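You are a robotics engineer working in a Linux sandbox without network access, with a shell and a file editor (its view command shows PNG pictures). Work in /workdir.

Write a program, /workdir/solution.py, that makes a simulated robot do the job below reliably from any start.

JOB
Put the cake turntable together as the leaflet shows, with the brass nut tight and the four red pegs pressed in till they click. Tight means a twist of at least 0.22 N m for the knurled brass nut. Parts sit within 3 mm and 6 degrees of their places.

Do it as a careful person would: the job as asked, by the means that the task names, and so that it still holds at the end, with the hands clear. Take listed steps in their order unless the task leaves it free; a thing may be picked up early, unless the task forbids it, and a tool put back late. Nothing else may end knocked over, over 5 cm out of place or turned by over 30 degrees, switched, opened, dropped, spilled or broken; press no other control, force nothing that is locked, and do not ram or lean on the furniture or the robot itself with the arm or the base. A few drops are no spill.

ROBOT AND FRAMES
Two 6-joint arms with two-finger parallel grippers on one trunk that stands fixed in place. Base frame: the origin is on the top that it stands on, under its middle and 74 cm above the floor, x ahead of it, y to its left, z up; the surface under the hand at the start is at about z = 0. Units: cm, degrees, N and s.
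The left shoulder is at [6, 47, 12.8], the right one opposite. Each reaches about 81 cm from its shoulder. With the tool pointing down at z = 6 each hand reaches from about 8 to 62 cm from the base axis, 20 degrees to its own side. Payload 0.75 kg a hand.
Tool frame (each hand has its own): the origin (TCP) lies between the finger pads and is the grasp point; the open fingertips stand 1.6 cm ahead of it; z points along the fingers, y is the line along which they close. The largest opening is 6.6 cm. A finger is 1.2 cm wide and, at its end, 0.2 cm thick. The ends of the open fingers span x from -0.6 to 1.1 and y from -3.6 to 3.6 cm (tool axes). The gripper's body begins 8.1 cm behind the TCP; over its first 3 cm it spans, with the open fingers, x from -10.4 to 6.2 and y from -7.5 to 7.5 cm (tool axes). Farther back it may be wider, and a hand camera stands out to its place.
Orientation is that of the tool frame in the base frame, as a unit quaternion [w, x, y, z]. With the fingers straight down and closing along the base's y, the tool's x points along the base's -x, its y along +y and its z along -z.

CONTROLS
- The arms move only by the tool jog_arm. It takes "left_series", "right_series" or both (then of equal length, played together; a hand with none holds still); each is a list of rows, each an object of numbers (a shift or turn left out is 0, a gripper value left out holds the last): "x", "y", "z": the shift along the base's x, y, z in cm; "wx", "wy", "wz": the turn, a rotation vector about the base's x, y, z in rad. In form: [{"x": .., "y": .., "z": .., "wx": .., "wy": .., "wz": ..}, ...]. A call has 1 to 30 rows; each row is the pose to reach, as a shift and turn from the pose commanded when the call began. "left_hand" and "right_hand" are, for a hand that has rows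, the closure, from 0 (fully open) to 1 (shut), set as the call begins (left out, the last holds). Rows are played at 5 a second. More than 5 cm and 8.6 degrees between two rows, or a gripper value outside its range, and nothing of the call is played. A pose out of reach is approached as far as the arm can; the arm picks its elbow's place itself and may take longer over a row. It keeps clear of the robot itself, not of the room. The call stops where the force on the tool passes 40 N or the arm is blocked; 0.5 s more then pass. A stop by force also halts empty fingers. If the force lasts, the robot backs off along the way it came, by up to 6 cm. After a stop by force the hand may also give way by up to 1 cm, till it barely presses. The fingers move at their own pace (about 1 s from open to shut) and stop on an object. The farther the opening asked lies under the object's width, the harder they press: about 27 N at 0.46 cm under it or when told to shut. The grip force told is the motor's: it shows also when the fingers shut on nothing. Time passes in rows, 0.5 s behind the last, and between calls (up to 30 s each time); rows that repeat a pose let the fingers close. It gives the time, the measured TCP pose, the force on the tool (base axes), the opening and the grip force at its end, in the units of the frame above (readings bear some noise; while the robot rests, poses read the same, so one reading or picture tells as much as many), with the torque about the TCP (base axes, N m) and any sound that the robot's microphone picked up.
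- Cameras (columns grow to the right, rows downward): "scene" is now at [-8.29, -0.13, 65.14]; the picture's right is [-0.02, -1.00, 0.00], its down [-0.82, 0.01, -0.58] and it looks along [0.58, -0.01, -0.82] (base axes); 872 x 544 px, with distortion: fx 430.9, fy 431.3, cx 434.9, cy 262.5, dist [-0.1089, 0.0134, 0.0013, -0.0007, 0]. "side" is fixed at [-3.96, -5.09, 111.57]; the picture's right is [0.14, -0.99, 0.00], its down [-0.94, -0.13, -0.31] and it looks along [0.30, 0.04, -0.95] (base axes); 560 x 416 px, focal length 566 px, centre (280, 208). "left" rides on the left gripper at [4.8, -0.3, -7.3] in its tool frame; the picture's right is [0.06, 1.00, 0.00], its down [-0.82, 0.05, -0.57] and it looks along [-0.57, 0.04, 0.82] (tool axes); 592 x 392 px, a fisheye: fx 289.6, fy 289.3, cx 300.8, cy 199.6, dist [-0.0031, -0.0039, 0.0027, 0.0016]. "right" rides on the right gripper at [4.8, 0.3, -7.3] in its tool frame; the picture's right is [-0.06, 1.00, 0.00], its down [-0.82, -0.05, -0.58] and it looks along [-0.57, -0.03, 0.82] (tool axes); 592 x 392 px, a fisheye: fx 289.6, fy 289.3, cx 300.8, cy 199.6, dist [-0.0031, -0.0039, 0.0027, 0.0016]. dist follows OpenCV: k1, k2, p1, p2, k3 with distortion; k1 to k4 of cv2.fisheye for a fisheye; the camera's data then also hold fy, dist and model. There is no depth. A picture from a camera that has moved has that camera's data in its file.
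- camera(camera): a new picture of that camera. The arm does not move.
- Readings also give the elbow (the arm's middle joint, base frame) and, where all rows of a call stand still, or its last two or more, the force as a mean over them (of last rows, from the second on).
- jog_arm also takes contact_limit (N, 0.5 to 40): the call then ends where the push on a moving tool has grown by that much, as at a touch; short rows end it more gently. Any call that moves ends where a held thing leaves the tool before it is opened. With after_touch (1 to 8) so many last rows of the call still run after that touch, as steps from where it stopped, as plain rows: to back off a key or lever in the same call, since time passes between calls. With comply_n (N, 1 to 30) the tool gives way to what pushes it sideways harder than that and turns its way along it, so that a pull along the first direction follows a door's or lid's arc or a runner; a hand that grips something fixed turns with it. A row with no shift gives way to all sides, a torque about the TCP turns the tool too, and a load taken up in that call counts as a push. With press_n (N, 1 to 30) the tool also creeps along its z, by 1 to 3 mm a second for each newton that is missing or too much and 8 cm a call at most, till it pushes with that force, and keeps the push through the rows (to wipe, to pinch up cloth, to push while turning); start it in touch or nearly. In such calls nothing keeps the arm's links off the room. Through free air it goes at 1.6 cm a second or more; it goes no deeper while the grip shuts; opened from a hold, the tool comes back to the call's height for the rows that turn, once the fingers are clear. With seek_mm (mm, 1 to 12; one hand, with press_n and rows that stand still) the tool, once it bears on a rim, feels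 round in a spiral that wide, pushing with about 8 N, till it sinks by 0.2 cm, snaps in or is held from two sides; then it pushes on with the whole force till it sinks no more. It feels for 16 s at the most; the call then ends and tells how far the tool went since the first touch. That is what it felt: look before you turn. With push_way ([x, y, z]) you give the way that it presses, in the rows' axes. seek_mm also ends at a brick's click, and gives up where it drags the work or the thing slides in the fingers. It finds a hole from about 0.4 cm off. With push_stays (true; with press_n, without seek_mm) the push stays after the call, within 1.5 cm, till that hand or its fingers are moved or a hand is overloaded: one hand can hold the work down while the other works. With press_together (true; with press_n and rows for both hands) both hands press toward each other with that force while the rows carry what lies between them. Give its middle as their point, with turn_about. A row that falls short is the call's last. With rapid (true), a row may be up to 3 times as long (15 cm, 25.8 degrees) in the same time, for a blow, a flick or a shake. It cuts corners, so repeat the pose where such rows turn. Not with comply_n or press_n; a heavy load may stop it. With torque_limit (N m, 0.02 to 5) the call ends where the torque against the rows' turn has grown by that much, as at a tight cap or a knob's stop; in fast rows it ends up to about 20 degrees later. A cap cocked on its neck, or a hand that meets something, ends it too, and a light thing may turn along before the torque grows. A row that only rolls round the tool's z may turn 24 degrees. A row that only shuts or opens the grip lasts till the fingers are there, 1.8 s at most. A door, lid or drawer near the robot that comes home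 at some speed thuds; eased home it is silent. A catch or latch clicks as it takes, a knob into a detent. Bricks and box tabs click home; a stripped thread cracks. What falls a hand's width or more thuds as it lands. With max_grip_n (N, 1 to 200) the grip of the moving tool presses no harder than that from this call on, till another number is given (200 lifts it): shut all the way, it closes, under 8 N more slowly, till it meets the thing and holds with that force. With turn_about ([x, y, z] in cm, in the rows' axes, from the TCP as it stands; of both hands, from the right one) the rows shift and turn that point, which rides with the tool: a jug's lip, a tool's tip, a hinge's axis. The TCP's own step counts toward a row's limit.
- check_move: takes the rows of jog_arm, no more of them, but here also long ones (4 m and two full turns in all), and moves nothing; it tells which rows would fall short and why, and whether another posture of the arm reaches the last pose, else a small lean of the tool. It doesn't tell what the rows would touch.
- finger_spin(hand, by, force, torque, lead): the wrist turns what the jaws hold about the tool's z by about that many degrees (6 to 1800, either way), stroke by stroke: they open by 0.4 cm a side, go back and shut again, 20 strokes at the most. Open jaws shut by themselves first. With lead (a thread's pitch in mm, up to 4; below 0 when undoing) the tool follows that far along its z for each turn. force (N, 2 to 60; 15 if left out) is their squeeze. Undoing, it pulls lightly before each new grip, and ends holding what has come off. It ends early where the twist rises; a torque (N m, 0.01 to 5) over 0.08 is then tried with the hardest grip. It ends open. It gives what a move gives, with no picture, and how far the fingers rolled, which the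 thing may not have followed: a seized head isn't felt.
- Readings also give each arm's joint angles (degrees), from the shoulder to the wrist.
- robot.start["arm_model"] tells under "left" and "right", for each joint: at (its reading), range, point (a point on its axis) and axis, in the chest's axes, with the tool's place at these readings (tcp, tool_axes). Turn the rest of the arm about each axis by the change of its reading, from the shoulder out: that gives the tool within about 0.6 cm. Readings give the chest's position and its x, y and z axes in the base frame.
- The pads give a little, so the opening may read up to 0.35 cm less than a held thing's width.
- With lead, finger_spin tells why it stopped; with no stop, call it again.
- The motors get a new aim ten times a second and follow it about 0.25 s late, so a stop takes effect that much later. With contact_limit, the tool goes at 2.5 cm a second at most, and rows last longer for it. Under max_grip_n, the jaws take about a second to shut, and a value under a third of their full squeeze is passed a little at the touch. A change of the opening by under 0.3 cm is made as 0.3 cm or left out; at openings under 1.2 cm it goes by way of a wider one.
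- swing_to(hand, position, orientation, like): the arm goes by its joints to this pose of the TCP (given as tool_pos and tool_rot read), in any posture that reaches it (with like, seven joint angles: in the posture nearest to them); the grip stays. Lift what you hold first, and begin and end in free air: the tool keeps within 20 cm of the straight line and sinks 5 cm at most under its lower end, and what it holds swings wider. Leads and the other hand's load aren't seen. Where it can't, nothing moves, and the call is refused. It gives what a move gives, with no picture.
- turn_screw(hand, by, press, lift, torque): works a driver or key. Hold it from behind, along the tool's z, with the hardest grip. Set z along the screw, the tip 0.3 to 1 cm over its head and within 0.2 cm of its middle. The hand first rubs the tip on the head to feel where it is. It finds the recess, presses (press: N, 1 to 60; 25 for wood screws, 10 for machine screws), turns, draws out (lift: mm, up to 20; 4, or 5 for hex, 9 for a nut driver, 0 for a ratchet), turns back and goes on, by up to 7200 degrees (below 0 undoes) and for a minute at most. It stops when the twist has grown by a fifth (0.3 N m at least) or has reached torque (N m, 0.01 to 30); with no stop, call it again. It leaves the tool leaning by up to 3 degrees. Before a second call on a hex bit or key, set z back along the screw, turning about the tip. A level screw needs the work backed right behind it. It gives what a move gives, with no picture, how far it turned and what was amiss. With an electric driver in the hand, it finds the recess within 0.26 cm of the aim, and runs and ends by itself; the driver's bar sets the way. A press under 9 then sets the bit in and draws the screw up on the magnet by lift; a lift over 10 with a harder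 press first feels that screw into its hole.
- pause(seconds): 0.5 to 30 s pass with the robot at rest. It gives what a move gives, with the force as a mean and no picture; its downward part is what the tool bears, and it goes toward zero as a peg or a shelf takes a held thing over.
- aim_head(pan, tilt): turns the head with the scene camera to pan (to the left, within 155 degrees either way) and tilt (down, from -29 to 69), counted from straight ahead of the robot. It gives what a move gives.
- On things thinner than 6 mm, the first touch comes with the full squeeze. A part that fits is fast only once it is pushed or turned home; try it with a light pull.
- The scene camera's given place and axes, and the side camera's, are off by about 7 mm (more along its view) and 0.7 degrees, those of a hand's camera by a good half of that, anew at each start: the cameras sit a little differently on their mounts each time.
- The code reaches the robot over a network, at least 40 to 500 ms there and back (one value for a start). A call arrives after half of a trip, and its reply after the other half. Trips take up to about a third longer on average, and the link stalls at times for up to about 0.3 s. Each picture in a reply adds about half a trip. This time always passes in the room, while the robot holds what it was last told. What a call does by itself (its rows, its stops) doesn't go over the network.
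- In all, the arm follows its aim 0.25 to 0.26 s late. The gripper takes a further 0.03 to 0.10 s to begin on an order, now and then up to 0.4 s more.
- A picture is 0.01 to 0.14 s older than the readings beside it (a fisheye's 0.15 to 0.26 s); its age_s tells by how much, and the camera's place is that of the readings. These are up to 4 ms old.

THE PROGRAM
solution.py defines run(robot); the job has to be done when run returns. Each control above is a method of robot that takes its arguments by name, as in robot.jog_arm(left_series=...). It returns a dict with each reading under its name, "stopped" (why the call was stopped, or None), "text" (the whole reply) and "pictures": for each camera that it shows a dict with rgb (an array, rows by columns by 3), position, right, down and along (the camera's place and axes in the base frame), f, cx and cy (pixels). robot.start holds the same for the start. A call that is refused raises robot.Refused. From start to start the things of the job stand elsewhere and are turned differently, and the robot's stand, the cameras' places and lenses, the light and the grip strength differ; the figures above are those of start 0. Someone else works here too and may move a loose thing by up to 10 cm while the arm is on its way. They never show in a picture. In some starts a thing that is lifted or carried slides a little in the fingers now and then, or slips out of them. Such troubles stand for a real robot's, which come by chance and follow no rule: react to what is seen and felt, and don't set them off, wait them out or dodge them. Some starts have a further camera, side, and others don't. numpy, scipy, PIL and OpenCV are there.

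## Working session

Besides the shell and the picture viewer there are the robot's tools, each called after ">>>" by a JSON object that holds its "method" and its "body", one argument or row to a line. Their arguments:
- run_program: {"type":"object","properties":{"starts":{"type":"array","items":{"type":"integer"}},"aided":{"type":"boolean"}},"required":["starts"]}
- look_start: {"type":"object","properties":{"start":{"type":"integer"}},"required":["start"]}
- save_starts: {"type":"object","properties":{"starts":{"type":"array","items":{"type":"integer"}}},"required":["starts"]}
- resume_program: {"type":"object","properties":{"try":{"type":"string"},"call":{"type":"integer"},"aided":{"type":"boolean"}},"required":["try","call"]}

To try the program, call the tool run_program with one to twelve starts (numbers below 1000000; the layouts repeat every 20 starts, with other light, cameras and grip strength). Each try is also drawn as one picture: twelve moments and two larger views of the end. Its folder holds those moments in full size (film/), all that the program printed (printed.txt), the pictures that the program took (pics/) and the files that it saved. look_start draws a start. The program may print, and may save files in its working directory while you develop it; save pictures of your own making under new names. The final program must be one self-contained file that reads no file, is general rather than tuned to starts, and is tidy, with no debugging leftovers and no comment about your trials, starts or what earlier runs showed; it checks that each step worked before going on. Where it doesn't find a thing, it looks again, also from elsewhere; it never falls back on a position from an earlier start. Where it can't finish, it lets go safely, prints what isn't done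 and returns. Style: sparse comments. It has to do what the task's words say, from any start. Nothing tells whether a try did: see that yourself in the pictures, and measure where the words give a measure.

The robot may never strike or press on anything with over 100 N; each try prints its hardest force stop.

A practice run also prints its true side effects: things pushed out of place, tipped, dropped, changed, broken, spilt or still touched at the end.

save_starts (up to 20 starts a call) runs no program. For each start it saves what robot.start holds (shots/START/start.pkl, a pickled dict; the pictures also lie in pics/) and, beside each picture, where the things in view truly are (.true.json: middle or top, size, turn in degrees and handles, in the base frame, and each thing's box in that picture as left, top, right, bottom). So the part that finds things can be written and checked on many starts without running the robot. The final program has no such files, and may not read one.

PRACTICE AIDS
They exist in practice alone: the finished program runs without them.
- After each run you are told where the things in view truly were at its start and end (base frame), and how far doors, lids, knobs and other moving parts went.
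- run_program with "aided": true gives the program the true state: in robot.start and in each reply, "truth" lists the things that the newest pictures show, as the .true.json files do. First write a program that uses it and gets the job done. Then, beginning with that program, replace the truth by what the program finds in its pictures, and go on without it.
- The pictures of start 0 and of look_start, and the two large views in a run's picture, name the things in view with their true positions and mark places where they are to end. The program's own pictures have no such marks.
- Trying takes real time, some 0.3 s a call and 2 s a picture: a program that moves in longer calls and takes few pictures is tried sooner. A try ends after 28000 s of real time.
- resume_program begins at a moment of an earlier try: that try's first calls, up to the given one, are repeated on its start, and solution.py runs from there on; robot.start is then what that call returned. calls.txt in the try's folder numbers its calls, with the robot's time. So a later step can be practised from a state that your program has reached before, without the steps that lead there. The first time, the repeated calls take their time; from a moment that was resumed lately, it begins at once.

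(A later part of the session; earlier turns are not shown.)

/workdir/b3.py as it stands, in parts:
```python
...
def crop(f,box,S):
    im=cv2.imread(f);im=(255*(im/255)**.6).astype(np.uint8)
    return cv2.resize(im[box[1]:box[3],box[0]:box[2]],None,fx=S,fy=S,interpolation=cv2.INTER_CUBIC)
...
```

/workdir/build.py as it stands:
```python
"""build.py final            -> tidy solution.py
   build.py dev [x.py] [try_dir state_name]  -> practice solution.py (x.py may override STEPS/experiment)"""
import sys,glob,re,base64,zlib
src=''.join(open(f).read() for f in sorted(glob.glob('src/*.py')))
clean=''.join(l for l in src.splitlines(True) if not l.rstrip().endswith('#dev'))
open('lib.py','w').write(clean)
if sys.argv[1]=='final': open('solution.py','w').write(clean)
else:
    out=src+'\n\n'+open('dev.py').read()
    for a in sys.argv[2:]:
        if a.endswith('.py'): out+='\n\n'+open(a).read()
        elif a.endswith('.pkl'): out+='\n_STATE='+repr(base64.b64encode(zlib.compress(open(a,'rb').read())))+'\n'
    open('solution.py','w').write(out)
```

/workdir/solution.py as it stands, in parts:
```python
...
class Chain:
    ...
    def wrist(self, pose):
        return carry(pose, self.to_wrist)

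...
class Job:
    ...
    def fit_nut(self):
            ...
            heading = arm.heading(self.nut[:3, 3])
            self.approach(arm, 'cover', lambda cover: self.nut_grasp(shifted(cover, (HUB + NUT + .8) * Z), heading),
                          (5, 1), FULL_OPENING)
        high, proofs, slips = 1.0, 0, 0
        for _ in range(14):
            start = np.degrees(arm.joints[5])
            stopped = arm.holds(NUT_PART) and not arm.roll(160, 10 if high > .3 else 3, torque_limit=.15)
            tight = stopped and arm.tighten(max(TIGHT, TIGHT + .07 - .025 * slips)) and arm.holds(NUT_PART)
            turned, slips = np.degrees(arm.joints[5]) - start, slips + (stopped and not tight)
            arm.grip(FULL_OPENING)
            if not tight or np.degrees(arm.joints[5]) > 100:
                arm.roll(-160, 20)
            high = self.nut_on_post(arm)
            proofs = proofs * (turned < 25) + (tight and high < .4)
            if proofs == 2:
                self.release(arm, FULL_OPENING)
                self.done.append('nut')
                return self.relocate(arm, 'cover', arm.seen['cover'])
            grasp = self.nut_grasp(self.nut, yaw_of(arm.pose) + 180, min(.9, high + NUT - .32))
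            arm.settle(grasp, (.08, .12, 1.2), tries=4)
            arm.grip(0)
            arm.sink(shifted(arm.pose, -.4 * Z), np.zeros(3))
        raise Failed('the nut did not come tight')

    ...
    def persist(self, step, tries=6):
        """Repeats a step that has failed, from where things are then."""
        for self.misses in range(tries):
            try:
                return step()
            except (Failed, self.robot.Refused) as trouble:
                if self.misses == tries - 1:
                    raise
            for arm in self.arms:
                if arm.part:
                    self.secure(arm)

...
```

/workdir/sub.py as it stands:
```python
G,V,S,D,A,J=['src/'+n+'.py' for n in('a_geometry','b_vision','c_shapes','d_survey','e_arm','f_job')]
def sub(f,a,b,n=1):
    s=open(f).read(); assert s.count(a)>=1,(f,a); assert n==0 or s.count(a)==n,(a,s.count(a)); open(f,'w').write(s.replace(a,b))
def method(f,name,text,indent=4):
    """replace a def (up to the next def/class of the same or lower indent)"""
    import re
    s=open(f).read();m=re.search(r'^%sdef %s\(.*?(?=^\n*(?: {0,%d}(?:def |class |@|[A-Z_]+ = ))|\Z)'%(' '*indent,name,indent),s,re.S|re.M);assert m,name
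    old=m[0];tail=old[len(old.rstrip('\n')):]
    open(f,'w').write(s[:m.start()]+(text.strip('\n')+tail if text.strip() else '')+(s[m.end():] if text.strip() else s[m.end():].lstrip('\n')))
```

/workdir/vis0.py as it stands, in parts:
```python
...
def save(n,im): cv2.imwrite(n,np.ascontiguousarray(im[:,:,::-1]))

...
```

>>> {"method": "run_program", "body": {
  "starts": [204,205,206,207,208,209,210,211,212,213,214,215],
  "aided": false
}}

```text
start 204: the program ran to its end; ended at 789 s after 582 calls; force stops 0; side effects: none; picture: runs/046_start204/film.png
truly, at the start (base frame, cm): turntable base middle [41.7, 2.1, 5.7], turned -91.0 degrees; roller middle [24.4, -4.7, 3.5], turned -1.0 degrees; roller middle [24.3, -9.4, 3.5], turned -1.0 degrees; roller middle [24.3, -14.1, 3.5], turned -1.0 degrees; roller middle [24.2, -18.8, 3.5], turned -1.0 degrees; roller middle [24.2, -23.5, 3.5], turned -1.0 degrees; roller middle [24.1, -28.2, 3.5], turned -1.0 degrees; roller middle [24.0, -32.9, 3.5], turned -1.0 degrees; roller middle [24.0, -37.6, 3.5], turned -1.0 degrees; roller cover middle [41.5, -27.9, 2.1], turned -81.0 degrees; steel spindle middle [23.9, 17.1, 3.7], turned -91.0 degrees; turntable platter middle [41.2, 32.1, 2.7], turned -91.0 degrees; knurled brass nut middle [24.9, 7.8, 2.0], turned -91.0 degrees; stop peg middle [24.1, 35.5, 3.4], turned -91.0 degrees; stop peg middle [24.0, 30.9, 3.4], turned -91.0 degrees; stop peg middle [24.0, 26.3, 3.4], turned -91.0 degrees
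truly, at the end (base frame, cm): turntable base middle [39.4, 5.4, 5.7], turned -82.0 degrees; roller middle [43.8, 11.2, 7.1], turned 53.0 degrees; roller middle [38.4, 12.6, 7.1], turned 98.0 degrees; roller middle [46.6, 6.3, 7.1], turned 8.0 degrees; roller middle [35.0, -0.5, 7.1], turned 53.0 degrees; roller middle [33.6, 9.8, 7.1], turned -37.0 degrees; roller middle [45.2, 1.0, 7.1], turned -37.0 degrees; roller middle [40.4, -2.0, 7.1], turned -82.0 degrees; roller middle [32.1, 4.4, 7.1], turned 8.0 degrees; roller cover middle [39.4, 5.3, 8.1], turned -38.0 degrees; steel spindle middle [39.4, 5.4, 9.3], turned -95.0 degrees; turntable platter middle [39.3, 5.3, 9.9], turned -81.0 degrees; knurled brass nut middle [39.4, 5.4, 9.4], turned -118.0 degrees; stop peg middle [43.2, 10.6, 11.6], turned -88.0 degrees; stop peg middle [34.0, 9.2, 11.6], turned -101.0 degrees; stop peg middle [35.4, 0.0, 11.6], turned -103.0 degrees
The turntable is assembled.

start 205: the program ran to its end; ended at 785 s after 574 calls; force stops 0; side effects: none; picture: runs/046_start205/film.png
truly, at the start (base frame, cm): turntable base middle [42.2, 3.0, 5.7], turned -90.0 degrees; roller middle [25.0, -4.0, 3.5], turned 0.0 degrees; roller middle [25.0, -8.7, 3.5], turned 0.0 degrees; roller middle [25.0, -13.4, 3.5], turned 0.0 degrees; roller middle [25.0, -18.1, 3.5], turned 0.0 degrees; roller middle [25.0, -22.8, 3.5], turned 0.0 degrees; roller middle [25.0, -27.5, 3.5], turned 0.0 degrees; roller middle [25.0, -32.2, 3.5], turned 0.0 degrees; roller middle [25.0, -36.9, 3.5], turned 0.0 degrees; roller cover middle [42.4, -27.0, 2.1], turned -80.0 degrees; steel spindle middle [24.2, 17.8, 3.7], turned -90.0 degrees; turntable platter middle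 [41.4, 33.0, 2.7], turned -90.0 degrees; knurled brass nut middle [25.4, 8.5, 2.0], turned -90.0 degrees; stop peg middle [24.2, 36.2, 3.4], turned -90.0 degrees; stop peg middle [24.2, 31.6, 3.4], turned -90.0 degrees; stop peg middle [24.2, 27.0, 3.4], turned -90.0 degrees
truly, at the end (base frame, cm): turntable base middle [40.4, 5.8, 5.7], turned -80.0 degrees; roller middle [44.7, 11.8, 7.1], turned 55.0 degrees; roller middle [39.2, 12.9, 7.1], turned 100.0 degrees; roller middle [47.5, 7.0, 7.1], turned 10.0 degrees; roller middle [36.2, -0.1, 7.1], turned 55.0 degrees; roller middle [34.4, 10.0, 7.1], turned -35.0 degrees; roller middle [46.4, 1.5, 7.1], turned -35.0 degrees; roller middle [41.6, -1.4, 7.1], turned -80.0 degrees; roller middle [33.1, 4.5, 7.1], turned 10.0 degrees; roller cover middle [40.4, 5.7, 8.1], turned -35.0 degrees; steel spindle middle [40.4, 5.8, 9.3], turned -93.0 degrees; turntable platter middle [40.3, 5.8, 9.9], turned -79.0 degrees; knurled brass nut middle [40.4, 5.8, 9.4], turned -118.0 degrees; stop peg middle [44.0, 11.3, 11.6], turned -87.0 degrees; stop peg middle [34.8, 9.5, 11.6], turned -95.0 degrees; stop peg middle [36.7, 0.4, 11.6], turned -98.0 degrees
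The turntable is assembled.

start 206: the program ran to its end; ended at 778 s after 565 calls; force stops 0; side effects: none; picture: runs/046_start206/film.png
truly, at the start (base frame, cm): turntable base middle [37.2, 3.0, 5.7], turned -90.0 degrees; roller middle [20.0, -4.0, 3.5], turned 0.0 degrees; roller middle [20.0, -8.7, 3.5], turned 0.0 degrees; roller middle [20.0, -13.4, 3.5], turned 0.0 degrees; roller middle [20.0, -18.1, 3.5], turned 0.0 degrees; roller middle [20.0, -22.8, 3.5], turned 0.0 degrees; roller middle [20.0, -27.5, 3.5], turned 0.0 degrees; roller middle [20.0, -32.2, 3.5], turned 0.0 degrees; roller middle [20.0, -36.9, 3.5], turned 0.0 degrees; roller cover middle [37.4, -27.0, 2.1], turned -80.0 degrees; steel spindle middle [19.2, 17.8, 3.7], turned -90.0 degrees; turntable platter middle [36.4, 33.0, 2.7], turned -90.0 degrees; knurled brass nut middle [20.4, 8.5, 2.0], turned -90.0 degrees; stop peg middle [19.2, 36.2, 3.4], turned -90.0 degrees; stop peg middle [19.2, 31.6, 3.4], turned -90.0 degrees; stop peg middle [19.2, 27.0, 3.4], turned -90.0 degrees
truly, at the end (base frame, cm): turntable base middle [37.2, 3.0, 5.7], turned -90.0 degrees; roller middle [42.3, 8.2, 7.1], turned 45.0 degrees; roller middle [37.2, 10.4, 7.1], turned 89.0 degrees; roller middle [44.5, 3.0, 7.1], turned 0.0 degrees; roller middle [32.1, 8.2, 7.1], turned -45.0 degrees; roller middle [32.0, -2.2, 7.1], turned 45.0 degrees; roller middle [42.4, -2.2, 7.1], turned -45.0 degrees; roller middle [37.2, -4.4, 7.1], turned -90.0 degrees; roller middle [29.8, 3.1, 7.1], turned -1.0 degrees; roller cover middle [37.2, 3.1, 8.1], turned -46.0 degrees; steel spindle middle [37.2, 3.1, 9.3], turned -93.0 degrees; turntable platter middle [37.2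, 3.2, 9.9], turned -91.0 degrees; knurled brass nut middle [37.2, 3.0, 9.4], turned -101.0 degrees; stop peg middle [41.9, 7.8, 11.7], turned -82.0 degrees; stop peg middle [32.6, 7.9, 11.6], turned -92.0 degrees; stop peg middle [32.4, -1.4, 11.6], turned -99.0 degrees
The turntable is assembled.

start 207: the program ran to its end; ended at 873 s after 573 calls; force stops 0; side effects: none; picture: runs/046_start207/film.png
truly, at the start (base frame, cm): turntable base middle [42.2, 3.0, 5.7], turned -90.0 degrees; roller middle [25.0, -4.0, 3.5], turned 0.0 degrees; roller middle [25.0, -8.7, 3.5], turned 0.0 degrees; roller middle [25.0, -13.4, 3.5], turned 0.0 degrees; roller middle [25.0, -18.1, 3.5], turned 0.0 degrees; roller middle [25.0, -22.8, 3.5], turned 0.0 degrees; roller middle [25.0, -27.5, 3.5], turned 0.0 degrees; roller middle [25.0, -32.2, 3.5], turned 0.0 degrees; roller middle [25.0, -36.9, 3.5], turned 0.0 degrees; roller cover middle [42.4, -27.0, 2.1], turned -80.0 degrees; steel spindle middle [24.2, 17.8, 3.7], turned -90.0 degrees; turntable platter middle [41.4, 33.0, 2.7], turned -90.0 degrees; knurled brass nut middle [25.4, 8.5, 2.0], turned -90.0 degrees; stop peg middle [24.2, 36.2, 3.4], turned -90.0 degrees; stop peg middle [24.2, 31.6, 3.4], turned -90.0 degrees; stop peg middle [24.2, 27.0, 3.4], turned -90.0 degrees
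truly, at the end (base frame, cm): turntable base middle [39.9, 6.3, 5.7], turned -78.0 degrees; roller middle [44.0, 12.5, 7.1], turned 57.0 degrees; roller middle [38.4, 13.5, 7.1], turned 102.0 degrees; roller middle [47.2, 7.8, 7.1], turned 12.0 degrees; roller middle [36.0, 0.2, 7.1], turned 57.0 degrees; roller middle [33.8, 10.4, 7.1], turned -33.0 degrees; roller middle [46.0, 2.3, 7.1], turned -33.0 degrees; roller middle [41.4, -0.9, 7.1], turned -78.0 degrees; roller middle [32.7, 4.8, 7.1], turned 12.0 degrees; roller cover middle [39.9, 6.3, 8.1], turned -33.0 degrees; steel spindle middle [39.9, 6.3, 9.3], turned -98.0 degrees; turntable platter middle [39.9, 6.3, 9.9], turned -80.0 degrees; knurled brass nut middle [39.9, 6.3, 9.4], turned -118.0 degrees; stop peg middle [43.7, 11.7, 11.6], turned -90.0 degrees; stop peg middle [34.5, 10.2, 11.7], turned -101.0 degrees; stop peg middle [36.1, 1.0, 11.6], turned -99.0 degrees
The turntable is assembled.

start 208: the program ran to its end; ended at 796 s after 549 calls; force stops 0; side effects: none; picture: runs/046_start208/film.png
truly, at the start (base frame, cm): turntable base middle [38.8, 7.2, 5.7], turned -86.0 degrees; roller middle [22.7, -5.0, 3.5], turned -1.0 degrees; roller middle [22.6, -9.7, 3.5], turned -1.0 degrees; roller middle [22.5, -14.4, 3.5], turned -1.0 degrees; roller middle [22.4, -19.1, 3.5], turned -1.0 degrees; roller middle [22.2, -23.8, 3.5], turned -1.0 degrees; roller middle [22.1, -28.5, 3.5], turned -1.0 degrees; roller middle [22.0, -33.2, 3.5], turned -1.0 degrees; roller middle [21.9, -37.9, 3.5], turned -1.0 degrees; roller cover middle [39.5, -28.4, 2.1], turned -81.0 degrees; steel spindle middle [22.4, 16.8, 3.7], turned -91.0 degrees; turntable platter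 middle [40.0, 31.6, 2.7], turned -91.0 degrees; knurled brass nut middle [23.4, 7.5, 2.0], turned -91.0 degrees; stop peg middle [22.9, 35.2, 3.4], turned -91.0 degrees; stop peg middle [22.8, 30.6, 3.4], turned -91.0 degrees; stop peg middle [22.7, 26.0, 3.4], turned -91.0 degrees
truly, at the end (base frame, cm): turntable base middle [37.6, 7.0, 5.7], turned -94.0 degrees; roller middle [43.2, 11.9, 7.1], turned 41.0 degrees; roller middle [38.1, 14.4, 7.1], turned 86.0 degrees; roller middle [44.9, 6.6, 7.1], turned -4.0 degrees; roller middle [32.8, 12.6, 7.1], turned -49.0 degrees; roller middle [32.1, 2.2, 7.1], turned 41.0 degrees; roller middle [42.5, 1.5, 7.1], turned -49.0 degrees; roller middle [37.1, -0.3, 7.1], turned -94.0 degrees; roller middle [30.3, 7.6, 7.1], turned -4.0 degrees; roller cover middle [37.6, 7.0, 8.1], turned -48.0 degrees; steel spindle middle [37.6, 7.1, 9.3], turned -88.0 degrees; turntable platter middle [37.5, 7.1, 9.9], turned -95.0 degrees; knurled brass nut middle [37.6, 7.0, 9.4], turned 48.0 degrees; stop peg middle [42.5, 11.4, 11.6], turned -89.0 degrees; stop peg middle [33.2, 12.1, 11.6], turned -98.0 degrees; stop peg middle [32.5, 2.8, 11.6], turned -106.0 degrees
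The turntable is assembled.

start 209: the program ran to its end; ended at 1040 s after 693 calls; force stops 0; side effects: none; picture: runs/046_start209/film.png
truly, at the start (base frame, cm): turntable base middle [41.8, -2.9, 5.7], turned -90.0 degrees; roller middle [24.6, -9.8, 3.5], turned 0.0 degrees; roller middle [24.6, -14.5, 3.5], turned 0.0 degrees; roller middle [24.5, -19.2, 3.5], turned 0.0 degrees; roller middle [24.5, -23.9, 3.5], turned 0.0 degrees; roller middle [24.5, -28.6, 3.5], turned 0.0 degrees; roller middle [24.4, -33.3, 3.5], turned 0.0 degrees; roller middle [24.4, -38.0, 3.5], turned 0.0 degrees; roller middle [24.4, -42.7, 3.5], turned 0.0 degrees; roller cover middle [41.8, -32.9, 2.1], turned -80.0 degrees; steel spindle middle [23.9, 12.1, 3.7], turned -90.0 degrees; turntable platter middle [41.2, 27.1, 2.7], turned -90.0 degrees; knurled brass nut middle [25.1, 2.7, 2.0], turned -90.0 degrees; stop peg middle [24.1, 30.5, 3.4], turned -90.0 degrees; stop peg middle [24.0, 25.9, 3.4], turned -90.0 degrees; stop peg middle [24.0, 21.3, 3.4], turned -90.0 degrees
truly, at the end (base frame, cm): turntable base middle [37.4, 3.6, 5.7], turned -93.0 degrees; roller middle [42.8, 8.5, 7.1], turned 42.0 degrees; roller middle [37.8, 11.0, 7.1], turned 87.0 degrees; roller middle [44.7, 3.2, 7.1], turned -3.0 degrees; roller middle [32.5, 9.1, 7.1], turned -48.0 degrees; roller middle [31.9, -1.3, 7.1], turned 42.0 degrees; roller middle [42.3, -1.8, 7.1], turned -48.0 degrees; roller middle [37.0, -3.7, 7.1], turned -93.0 degrees; roller middle [30.1, 4.0, 7.1], turned -3.0 degrees; roller cover middle [37.4, 3.6, 8.1], turned -49.0 degrees; steel spindle middle [37.4, 3.6, 9.3], turned -88.0 degrees; turntable platter middle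 [37.3, 3.7, 9.9], turned -93.0 degrees; knurled brass nut middle [37.4, 3.6, 9.4], turned -146.0 degrees; stop peg middle [42.2, 8.1, 11.7], turned -84.0 degrees; stop peg middle [32.9, 8.6, 11.6], turned -94.0 degrees; stop peg middle [32.4, -0.7, 11.6], turned -95.0 degrees
The turntable is assembled.

start 210: the program ran to its end; ended at 1085 s after 592 calls; force stops 0; side effects: none; picture: runs/046_start210/film.png
truly, at the start (base frame, cm): turntable base middle [42.2, 3.0, 5.7], turned -90.0 degrees; roller middle [25.0, -4.0, 3.5], turned 0.0 degrees; roller middle [25.0, -8.7, 3.5], turned 0.0 degrees; roller middle [25.0, -13.4, 3.5], turned 0.0 degrees; roller middle [25.0, -18.1, 3.5], turned 0.0 degrees; roller middle [25.0, -22.8, 3.5], turned 0.0 degrees; roller middle [25.0, -27.5, 3.5], turned 0.0 degrees; roller middle [25.0, -32.2, 3.5], turned 0.0 degrees; roller middle [25.0, -36.9, 3.5], turned 0.0 degrees; roller cover middle [42.4, -27.0, 2.1], turned -80.0 degrees; steel spindle middle [24.2, 17.8, 3.7], turned -90.0 degrees; turntable platter middle [41.4, 33.0, 2.7], turned -90.0 degrees; knurled brass nut middle [25.4, 8.5, 2.0], turned -90.0 degrees; stop peg middle [24.2, 36.2, 3.4], turned -90.0 degrees; stop peg middle [24.2, 31.6, 3.4], turned -90.0 degrees; stop peg middle [24.2, 27.0, 3.4], turned -90.0 degrees
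truly, at the end (base frame, cm): turntable base middle [39.8, 6.1, 5.7], turned -81.0 degrees; roller middle [44.2, 12.1, 7.1], turned 54.0 degrees; roller middle [38.8, 13.5, 7.1], turned 99.0 degrees; roller middle [47.1, 7.3, 7.1], turned 9.0 degrees; roller middle [35.5, 0.2, 7.1], turned 54.0 degrees; roller middle [34.0, 10.4, 7.1], turned -36.0 degrees; roller middle [45.8, 1.8, 7.1], turned -36.0 degrees; roller middle [40.9, -1.1, 7.1], turned -81.0 degrees; roller middle [32.7, 5.0, 7.1], turned 9.0 degrees; roller cover middle [39.8, 6.1, 8.1], turned -36.0 degrees; steel spindle middle [39.8, 6.1, 9.3], turned -96.0 degrees; turntable platter middle [39.8, 6.2, 9.9], turned -79.0 degrees; knurled brass nut middle [39.8, 6.1, 9.4], turned -119.0 degrees; stop peg middle [43.5, 11.7, 11.6], turned -88.0 degrees; stop peg middle [34.3, 9.9, 11.6], turned -99.0 degrees; stop peg middle [36.1, 0.8, 11.6], turned -100.0 degrees
The turntable is assembled.

start 211: the program ran to its end; ended at 1066 s after 598 calls; force stops 0; side effects: none; picture: runs/046_start211/film.png
truly, at the start (base frame, cm): turntable base middle [42.4, 0.3, 5.7], turned -90.0 degrees; roller middle [25.0, -4.0, 3.5], turned 0.0 degrees; roller middle [25.0, -8.7, 3.5], turned 0.0 degrees; roller middle [25.0, -13.4, 3.5], turned 0.0 degrees; roller middle [25.0, -18.1, 3.5], turned 0.0 degrees; roller middle [25.0, -22.8, 3.5], turned 0.0 degrees; roller middle [25.0, -27.5, 3.5], turned 0.0 degrees; roller middle [25.0, -32.2, 3.5], turned 0.0 degrees; roller middle [25.0, -36.9, 3.5], turned 0.0 degrees; roller cover middle [42.4, -27.0, 2.1], turned -80.0 degrees; steel spindle middle [24.2, 17.8, 3.7], turned -90.0 degrees; turntable platter middle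 [41.4, 33.0, 2.7], turned -90.0 degrees; knurled brass nut middle [25.4, 8.5, 2.0], turned -90.0 degrees; stop peg middle [24.2, 36.2, 3.4], turned -90.0 degrees; stop peg middle [24.2, 31.6, 3.4], turned -90.0 degrees; stop peg middle [24.2, 27.0, 3.4], turned -90.0 degrees
truly, at the end (base frame, cm): turntable base middle [39.1, 4.7, 5.7], turned -84.0 degrees; roller middle [43.7, 10.3, 7.1], turned 51.0 degrees; roller middle [38.3, 12.0, 7.1], turned 96.0 degrees; roller middle [46.4, 5.4, 7.1], turned 6.0 degrees; roller middle [33.4, 9.3, 7.1], turned -39.0 degrees; roller middle [34.5, -0.9, 7.1], turned 51.0 degrees; roller middle [44.7, 0.1, 7.1], turned -39.0 degrees; roller middle [39.8, -2.5, 7.1], turned -84.0 degrees; roller middle [31.7, 3.9, 7.1], turned 6.0 degrees; roller cover middle [39.1, 4.7, 8.1], turned -40.0 degrees; steel spindle middle [39.1, 4.7, 9.3], turned -99.0 degrees; turntable platter middle [39.0, 4.7, 9.9], turned -82.0 degrees; knurled brass nut middle [39.1, 4.7, 9.4], turned -134.0 degrees; stop peg middle [42.9, 10.0, 11.6], turned -89.0 degrees; stop peg middle [33.7, 8.7, 11.6], turned -100.0 degrees; stop peg middle [35.0, -0.5, 11.6], turned -105.0 degrees
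The turntable is assembled.

start 212: the program ran to its end; ended at 953 s after 560 calls; force stops 0; side effects: none; picture: runs/046_start212/film.png
truly, at the start (base frame, cm): turntable base middle [40.7, 2.4, 5.7], turned -91.0 degrees; roller middle [23.3, -4.2, 3.5], turned -1.0 degrees; roller middle [23.2, -8.9, 3.5], turned -1.0 degrees; roller middle [23.1, -13.6, 3.5], turned -1.0 degrees; roller middle [23.0, -18.3, 3.5], turned -1.0 degrees; roller middle [22.9, -23.0, 3.5], turned -1.0 degrees; roller middle [22.8, -27.7, 3.5], turned -1.0 degrees; roller middle [22.7, -32.4, 3.5], turned -1.0 degrees; roller middle [22.6, -37.1, 3.5], turned -1.0 degrees; roller cover middle [40.2, -27.6, 2.1], turned -81.0 degrees; steel spindle middle [23.0, 17.6, 3.7], turned -91.0 degrees; turntable platter middle [40.5, 32.4, 2.7], turned -91.0 degrees; knurled brass nut middle [24.0, 8.3, 2.0], turned -91.0 degrees; stop peg middle [23.4, 36.0, 3.4], turned -91.0 degrees; stop peg middle [23.3, 31.4, 3.4], turned -91.0 degrees; stop peg middle [23.2, 26.8, 3.4], turned -91.0 degrees
truly, at the end (base frame, cm): turntable base middle [39.7, 4.6, 5.7], turned -83.0 degrees; roller middle [44.2, 10.4, 7.1], turned 52.0 degrees; roller middle [38.7, 11.9, 7.1], turned 97.0 degrees; roller middle [46.9, 5.5, 7.1], turned 7.0 degrees; roller middle [33.8, 9.1, 7.1], turned -38.0 degrees; roller middle [35.1, -1.2, 7.1], turned 52.0 degrees; roller middle [45.5, 0.1, 7.1], turned -38.0 degrees; roller middle [40.5, -2.8, 7.1], turned -83.0 degrees; roller middle [32.3, 3.7, 7.1], turned 7.0 degrees; roller cover middle [39.6, 4.5, 8.1], turned -38.0 degrees; steel spindle middle [39.6, 4.6, 9.3], turned -97.0 degrees; turntable platter middle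 [39.6, 4.7, 9.9], turned -81.0 degrees; knurled brass nut middle [39.7, 4.6, 9.4], turned -121.0 degrees; stop peg middle [43.6, 10.0, 11.6], turned -84.0 degrees; stop peg middle [34.3, 8.6, 11.6], turned -96.0 degrees; stop peg middle [35.7, -0.7, 11.6], turned -103.0 degrees
The turntable is assembled.

start 213: the program ran to its end; ended at 735 s after 545 calls; force stops 0; side effects: none; picture: runs/046_start213/film.png
truly, at the start (base frame, cm): turntable base middle [40.5, 2.7, 5.7], turned -90.0 degrees; roller middle [23.3, -4.4, 3.5], turned 0.0 degrees; roller middle [23.3, -9.1, 3.5], turned 0.0 degrees; roller middle [23.3, -13.8, 3.5], turned 0.0 degrees; roller middle [23.3, -18.5, 3.5], turned 0.0 degrees; roller middle [23.3, -23.2, 3.5], turned 0.0 degrees; roller middle [23.3, -27.9, 3.5], turned 0.0 degrees; roller middle [23.4, -32.6, 3.5], turned 0.0 degrees; roller middle [23.4, -37.3, 3.5], turned 0.0 degrees; roller cover middle [40.7, -27.3, 2.1], turned -80.0 degrees; steel spindle middle [22.4, 17.5, 3.7], turned -90.0 degrees; turntable platter middle [39.6, 32.7, 2.7], turned -90.0 degrees; knurled brass nut middle [23.6, 8.2, 2.0], turned -90.0 degrees; stop peg middle [22.4, 35.9, 3.4], turned -90.0 degrees; stop peg middle [22.4, 31.3, 3.4], turned -90.0 degrees; stop peg middle [22.4, 26.7, 3.4], turned -90.0 degrees
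truly, at the end (base frame, cm): turntable base middle [39.2, 4.6, 5.7], turned -85.0 degrees; roller middle [44.0, 10.1, 7.1], turned 50.0 degrees; roller middle [38.6, 11.9, 7.1], turned 94.0 degrees; roller middle [46.5, 5.1, 7.1], turned 5.0 degrees; roller middle [34.4, -1.1, 7.1], turned 50.0 degrees; roller middle [33.7, 9.3, 7.1], turned -40.0 degrees; roller middle [44.8, -0.2, 7.1], turned -40.0 degrees; roller middle [39.8, -2.7, 7.1], turned -85.0 degrees; roller middle [31.8, 4.0, 7.1], turned 5.0 degrees; roller cover middle [39.3, 4.5, 8.1], turned -41.0 degrees; steel spindle middle [39.2, 4.6, 9.3], turned -97.0 degrees; turntable platter middle [39.2, 4.7, 9.9], turned -87.0 degrees; knurled brass nut middle [39.2, 4.6, 9.4], turned -117.0 degrees; stop peg middle [43.6, 9.6, 11.6], turned -88.0 degrees; stop peg middle [34.3, 9.1, 11.6], turned -100.0 degrees; stop peg middle [34.8, -0.2, 11.6], turned -98.0 degrees
The turntable is assembled.

start 214: the program ran to its end; ended at 807 s after 608 calls; force stops 0; side effects: none; picture: runs/046_start214/film.png
truly, at the start (base frame, cm): turntable base middle [41.8, 2.6, 5.7], turned -91.0 degrees; roller middle [24.5, -4.2, 3.5], turned -1.0 degrees; roller middle [24.5, -8.9, 3.5], turned -1.0 degrees; roller middle [24.4, -13.6, 3.5], turned -1.0 degrees; roller middle [24.4, -18.3, 3.5], turned -1.0 degrees; roller middle [24.3, -23.0, 3.5], turned -1.0 degrees; roller middle [24.3, -27.7, 3.5], turned -1.0 degrees; roller middle [24.2, -32.4, 3.5], turned -1.0 degrees; roller middle [24.2, -37.1, 3.5], turned -1.0 degrees; roller cover middle [41.7, -27.4, 2.1], turned -81.0 degrees; steel spindle middle [24.0, 17.6, 3.7], turned -91.0 degrees; turntable platter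 middle [41.4, 32.6, 2.7], turned -91.0 degrees; knurled brass nut middle [25.1, 8.3, 2.0], turned -91.0 degrees; stop peg middle [24.2, 36.0, 3.4], turned -91.0 degrees; stop peg middle [24.1, 31.4, 3.4], turned -91.0 degrees; stop peg middle [24.1, 26.8, 3.4], turned -91.0 degrees
truly, at the end (base frame, cm): turntable base middle [38.3, 5.6, 5.7], turned -92.0 degrees; roller middle [43.6, 10.6, 7.1], turned 43.0 degrees; roller middle [38.5, 12.8, 7.1], turned 88.0 degrees; roller middle [45.6, 5.4, 7.1], turned -2.0 degrees; roller middle [33.3, 10.9, 7.1], turned -47.0 degrees; roller middle [33.0, 0.6, 7.1], turned 43.0 degrees; roller middle [43.3, 0.2, 7.1], turned -47.0 degrees; roller middle [38.0, -1.8, 7.1], turned -92.0 degrees; roller middle [31.0, 5.8, 7.1], turned -2.0 degrees; roller cover middle [38.3, 5.6, 8.1], turned -46.0 degrees; steel spindle middle [38.3, 5.6, 9.3], turned -92.0 degrees; turntable platter middle [38.3, 5.7, 9.9], turned -95.0 degrees; knurled brass nut middle [38.3, 5.6, 9.4], turned -126.0 degrees; stop peg middle [43.4, 10.0, 11.6], turned -90.0 degrees; stop peg middle [34.1, 10.8, 11.7], turned -98.0 degrees; stop peg middle [33.2, 1.5, 11.6], turned -102.0 degrees
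The turntable is assembled.

start 215: the program ran to its end; ended at 847 s after 600 calls; force stops 0; side effects: none; picture: runs/046_start215/film.png
truly, at the start (base frame, cm): turntable base middle [40.7, 1.4, 5.7], turned -92.0 degrees; roller middle [23.2, -4.9, 3.5], turned -2.0 degrees; roller middle [23.1, -9.6, 3.5], turned -2.0 degrees; roller middle [22.9, -14.3, 3.5], turned -2.0 degrees; roller middle [22.7, -19.0, 3.5], turned -2.0 degrees; roller middle [22.5, -23.7, 3.5], turned -2.0 degrees; roller middle [22.3, -28.4, 3.5], turned -2.0 degrees; roller middle [22.1, -33.1, 3.5], turned -2.0 degrees; roller middle [22.0, -37.8, 3.5], turned -2.0 degrees; roller cover middle [39.7, -28.6, 2.1], turned -82.0 degrees; steel spindle middle [23.3, 16.9, 3.7], turned -92.0 degrees; turntable platter middle [41.1, 31.4, 2.7], turned -92.0 degrees; knurled brass nut middle [24.1, 7.6, 2.0], turned -92.0 degrees; stop peg middle [24.0, 35.3, 3.4], turned -92.0 degrees; stop peg middle [23.8, 30.7, 3.4], turned -92.0 degrees; stop peg middle [23.7, 26.1, 3.4], turned -92.0 degrees
truly, at the end (base frame, cm): turntable base middle [38.8, 4.6, 5.7], turned -83.0 degrees; roller middle [43.3, 10.3, 7.1], turned 52.0 degrees; roller middle [37.9, 11.8, 7.1], turned 97.0 degrees; roller middle [46.0, 5.4, 7.1], turned 7.0 degrees; roller middle [33.1, 9.1, 7.1], turned -38.0 degrees; roller middle [34.2, -1.3, 7.1], turned 52.0 degrees; roller middle [44.6, 0.0, 7.1], turned -38.0 degrees; roller middle [39.6, -2.8, 7.1], turned -83.0 degrees; roller middle [31.5, 3.7, 7.1], turned 7.0 degrees; roller cover middle [38.9, 4.6, 8.1], turned -39.0 degrees; steel spindle middle [38.8, 4.6, 9.3], turned -97.0 degrees; turntable platter middle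 [38.7, 4.6, 9.9], turned -82.0 degrees; knurled brass nut middle [38.8, 4.6, 9.4], turned -120.0 degrees; stop peg middle [42.7, 9.9, 11.6], turned -90.0 degrees; stop peg middle [33.4, 8.6, 11.6], turned -101.0 degrees; stop peg middle [34.6, -0.6, 11.7], turned -105.0 degrees
The turntable is assembled.
```

```bash
cd /workdir && cp solution.py final_v1.py && ls runs/046_start209 runs/046_start209/film | head -40; ls runs/046_start209/pics | wc -l; sed -n '1,4p;400,420p' runs/046_start209/calls.txt | cut -c1-220; cat runs/046_start209/printed.txt
```

```text
runs/046_start209:
calls.txt
film
film.png
pics
printed.txt
solution.py

runs/046_start209/film:
00_0s.png
01_35s.png
02_81s.png
03_119s.png
04_168s.png
05_237s.png
06_368s.png
07_499s.png
08_627s.png
09_734s.png
10_906s.png
11_1040s.png
272
1 4.1 s jog_arm
2 6.4 s jog_arm
3 6.6 s camera
4 7.4 s camera
400 590.5 s jog_arm
401 591.7 s jog_arm
402 593.2 s jog_arm
403 594.6 s jog_arm
404 602.9 s jog_arm
405 604.2 s jog_arm
406 605.9 s jog_arm
407 609.8 s jog_arm
408 611.0 s pause
409 611.3 s camera
410 613.1 s jog_arm
411 614.3 s jog_arm
412 615.5 s jog_arm
413 616.6 s jog_arm
414 618.7 s jog_arm
415 620.1 s jog_arm
416 626.9 s jog_arm
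417 633.6 s jog_arm
418 640.4 s jog_arm
419 642.7 s jog_arm
420 644.0 s jog_arm
The turntable is assembled.
```

View /workdir/runs/046_start209/film.png

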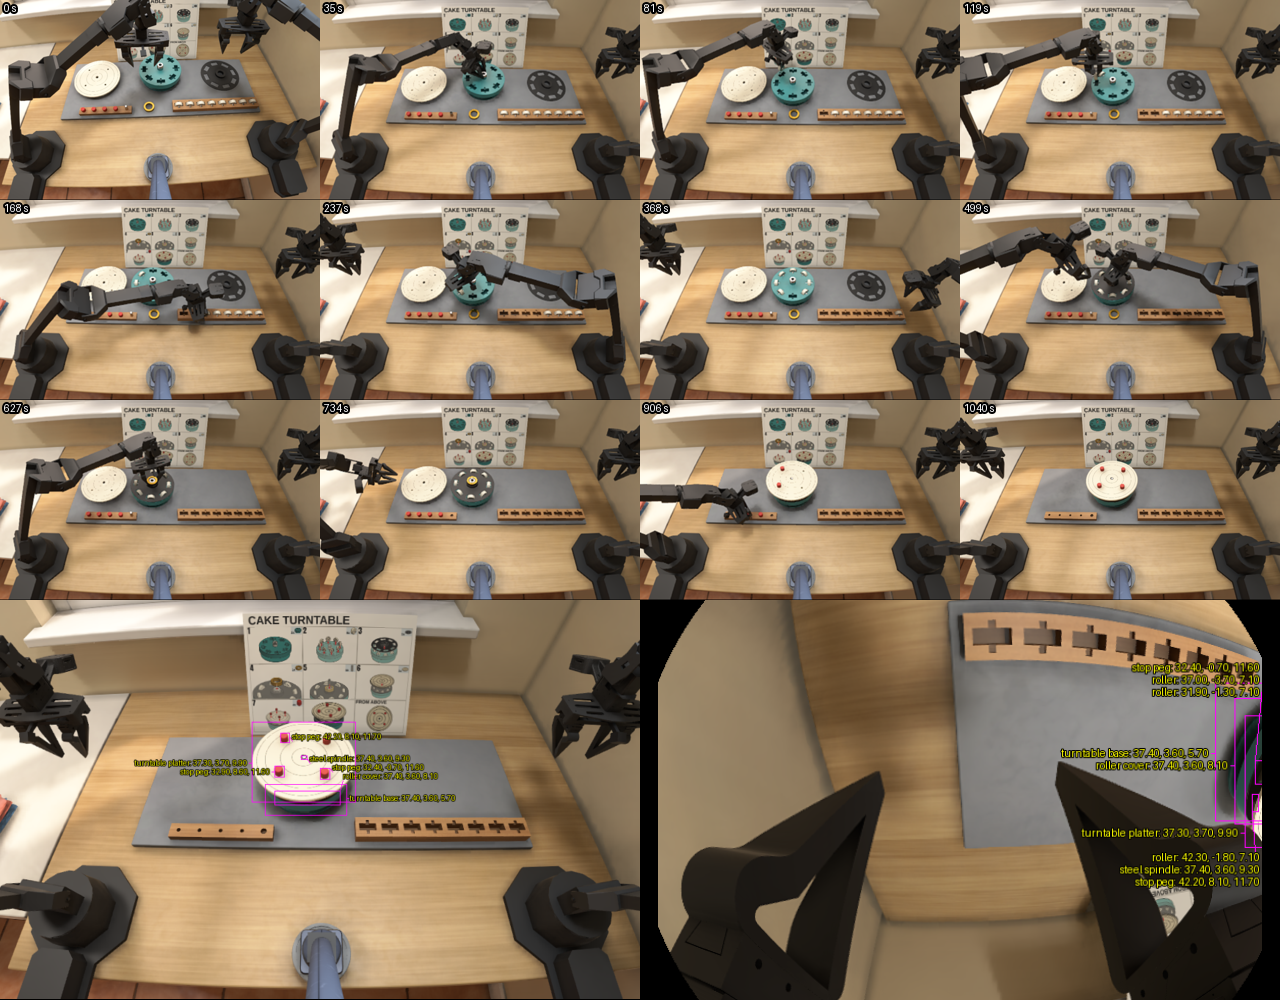

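```bash
cd /workdir && python3 - <<'EOF'
from PIL import Image, ImageDraw
import glob
tiles=[]
for d in sorted(glob.glob('runs/046_*')):
    im=Image.open(sorted(glob.glob(d+'/film/*.png'))[-1]).convert('RGB'); W,H=im.size
    c=im.crop((int(W*.33),int(H*.2),int(W*.63),int(H*.62))); c=c.resize((380,int(380*c.size[1]/c.size[0])),Image.LANCZOS)
    ImageDraw.Draw(c).text((4,4),d[-3:],fill='yellow'); tiles.append(c)
w,h=tiles[0].size
M=Image.new('RGB',(4*w,3*h))
for i,t in enumerate(tiles): M.paste(t,(i%4*w,i//4*h))
M.save('/tmp/ends.png'); print(M.size)
EOF
for f in runs/0[34]*/said.txt; do grep -H -E "LOST" $f; done | sed -E 's#runs/([0-9]+)_start([0-9]+)/said.txt:\[([0-9]+) ([0-9]+)s\]#\1 \2 \3#' | awk '{print $5, $2, $2%20, $1}' | sort -u | awk '{a[$1]=a[$1]" "$2"("$3")"} END{for(k in a) print k, a[k]}'; ls -d runs/0[34]*/said.txt | wc -l
```

```text
(1520, 996)
spindle  192(12) 200(0)
platter  161(1)
nut  111(11) 116(16) 202(2)
roller  100(0)
cover  196(16)
101
```

View /tmp/ends.png

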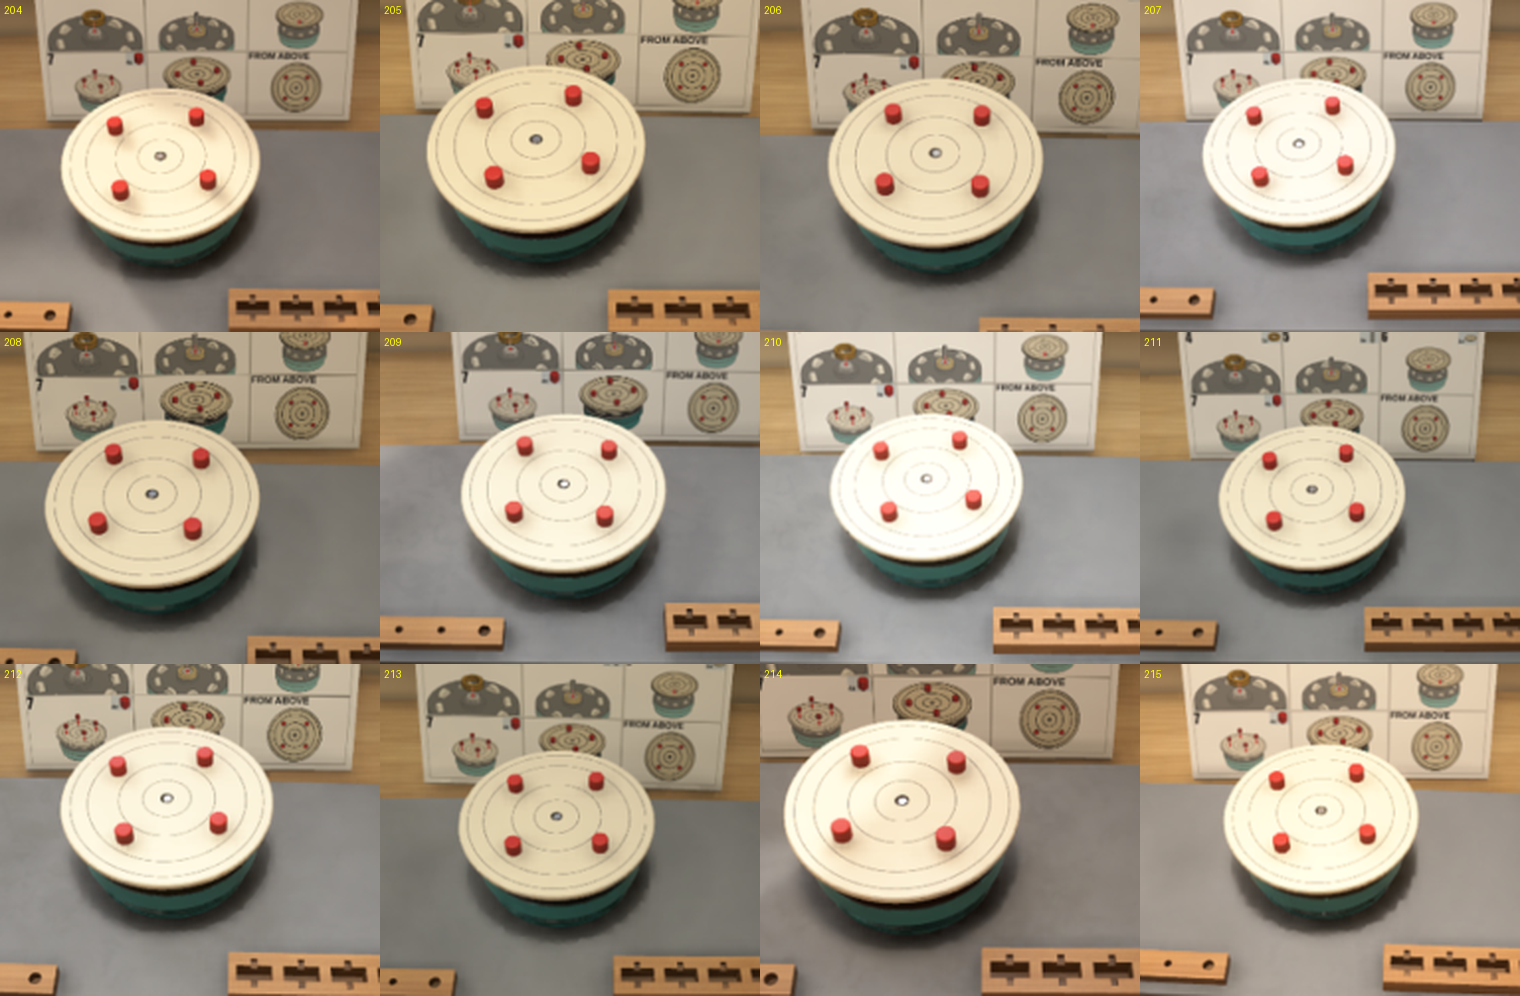

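```bash
cd /workdir && cat > /tmp/e.py <<'EOF'
from sub import *
sub(J, """                if self.misses == tries - 1:
                    raise
""", """                if self.misses == tries - 1:
                    raise
                print('Trying again:', trouble)
""")
sub(J, """            turned, slips = np.degrees(arm.joints[5]) - start, slips + (stopped and not tight)
""", """            turned, twist, slips = np.degrees(arm.joints[5]) - start, arm.twist, slips + (stopped and not tight)
""")
sub(J, """            if proofs == 2:
""", """            if proofs == 2:
                print(f'The nut is tight: {twist:.2f} N m at the wrist.')
""")
EOF
PYTHONPATH=. python3 /tmp/e.py && python3 build.py final && python3 unused.py && diff final_v1.py solution.py
```

```text
unused ['_', '__init__', 'run']
undefined []
1909 lines; >120: 0 >130: 0 max 120
1649c1649
<             turned, slips = np.degrees(arm.joints[5]) - start, slips + (stopped and not tight)
---
>             turned, twist, slips = np.degrees(arm.joints[5]) - start, arm.twist, slips + (stopped and not tight)
1655a1656
>                 print(f'The nut is tight: {twist:.2f} N m at the wrist.')
1865a1867
>                 print('Trying again:', trouble)
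```

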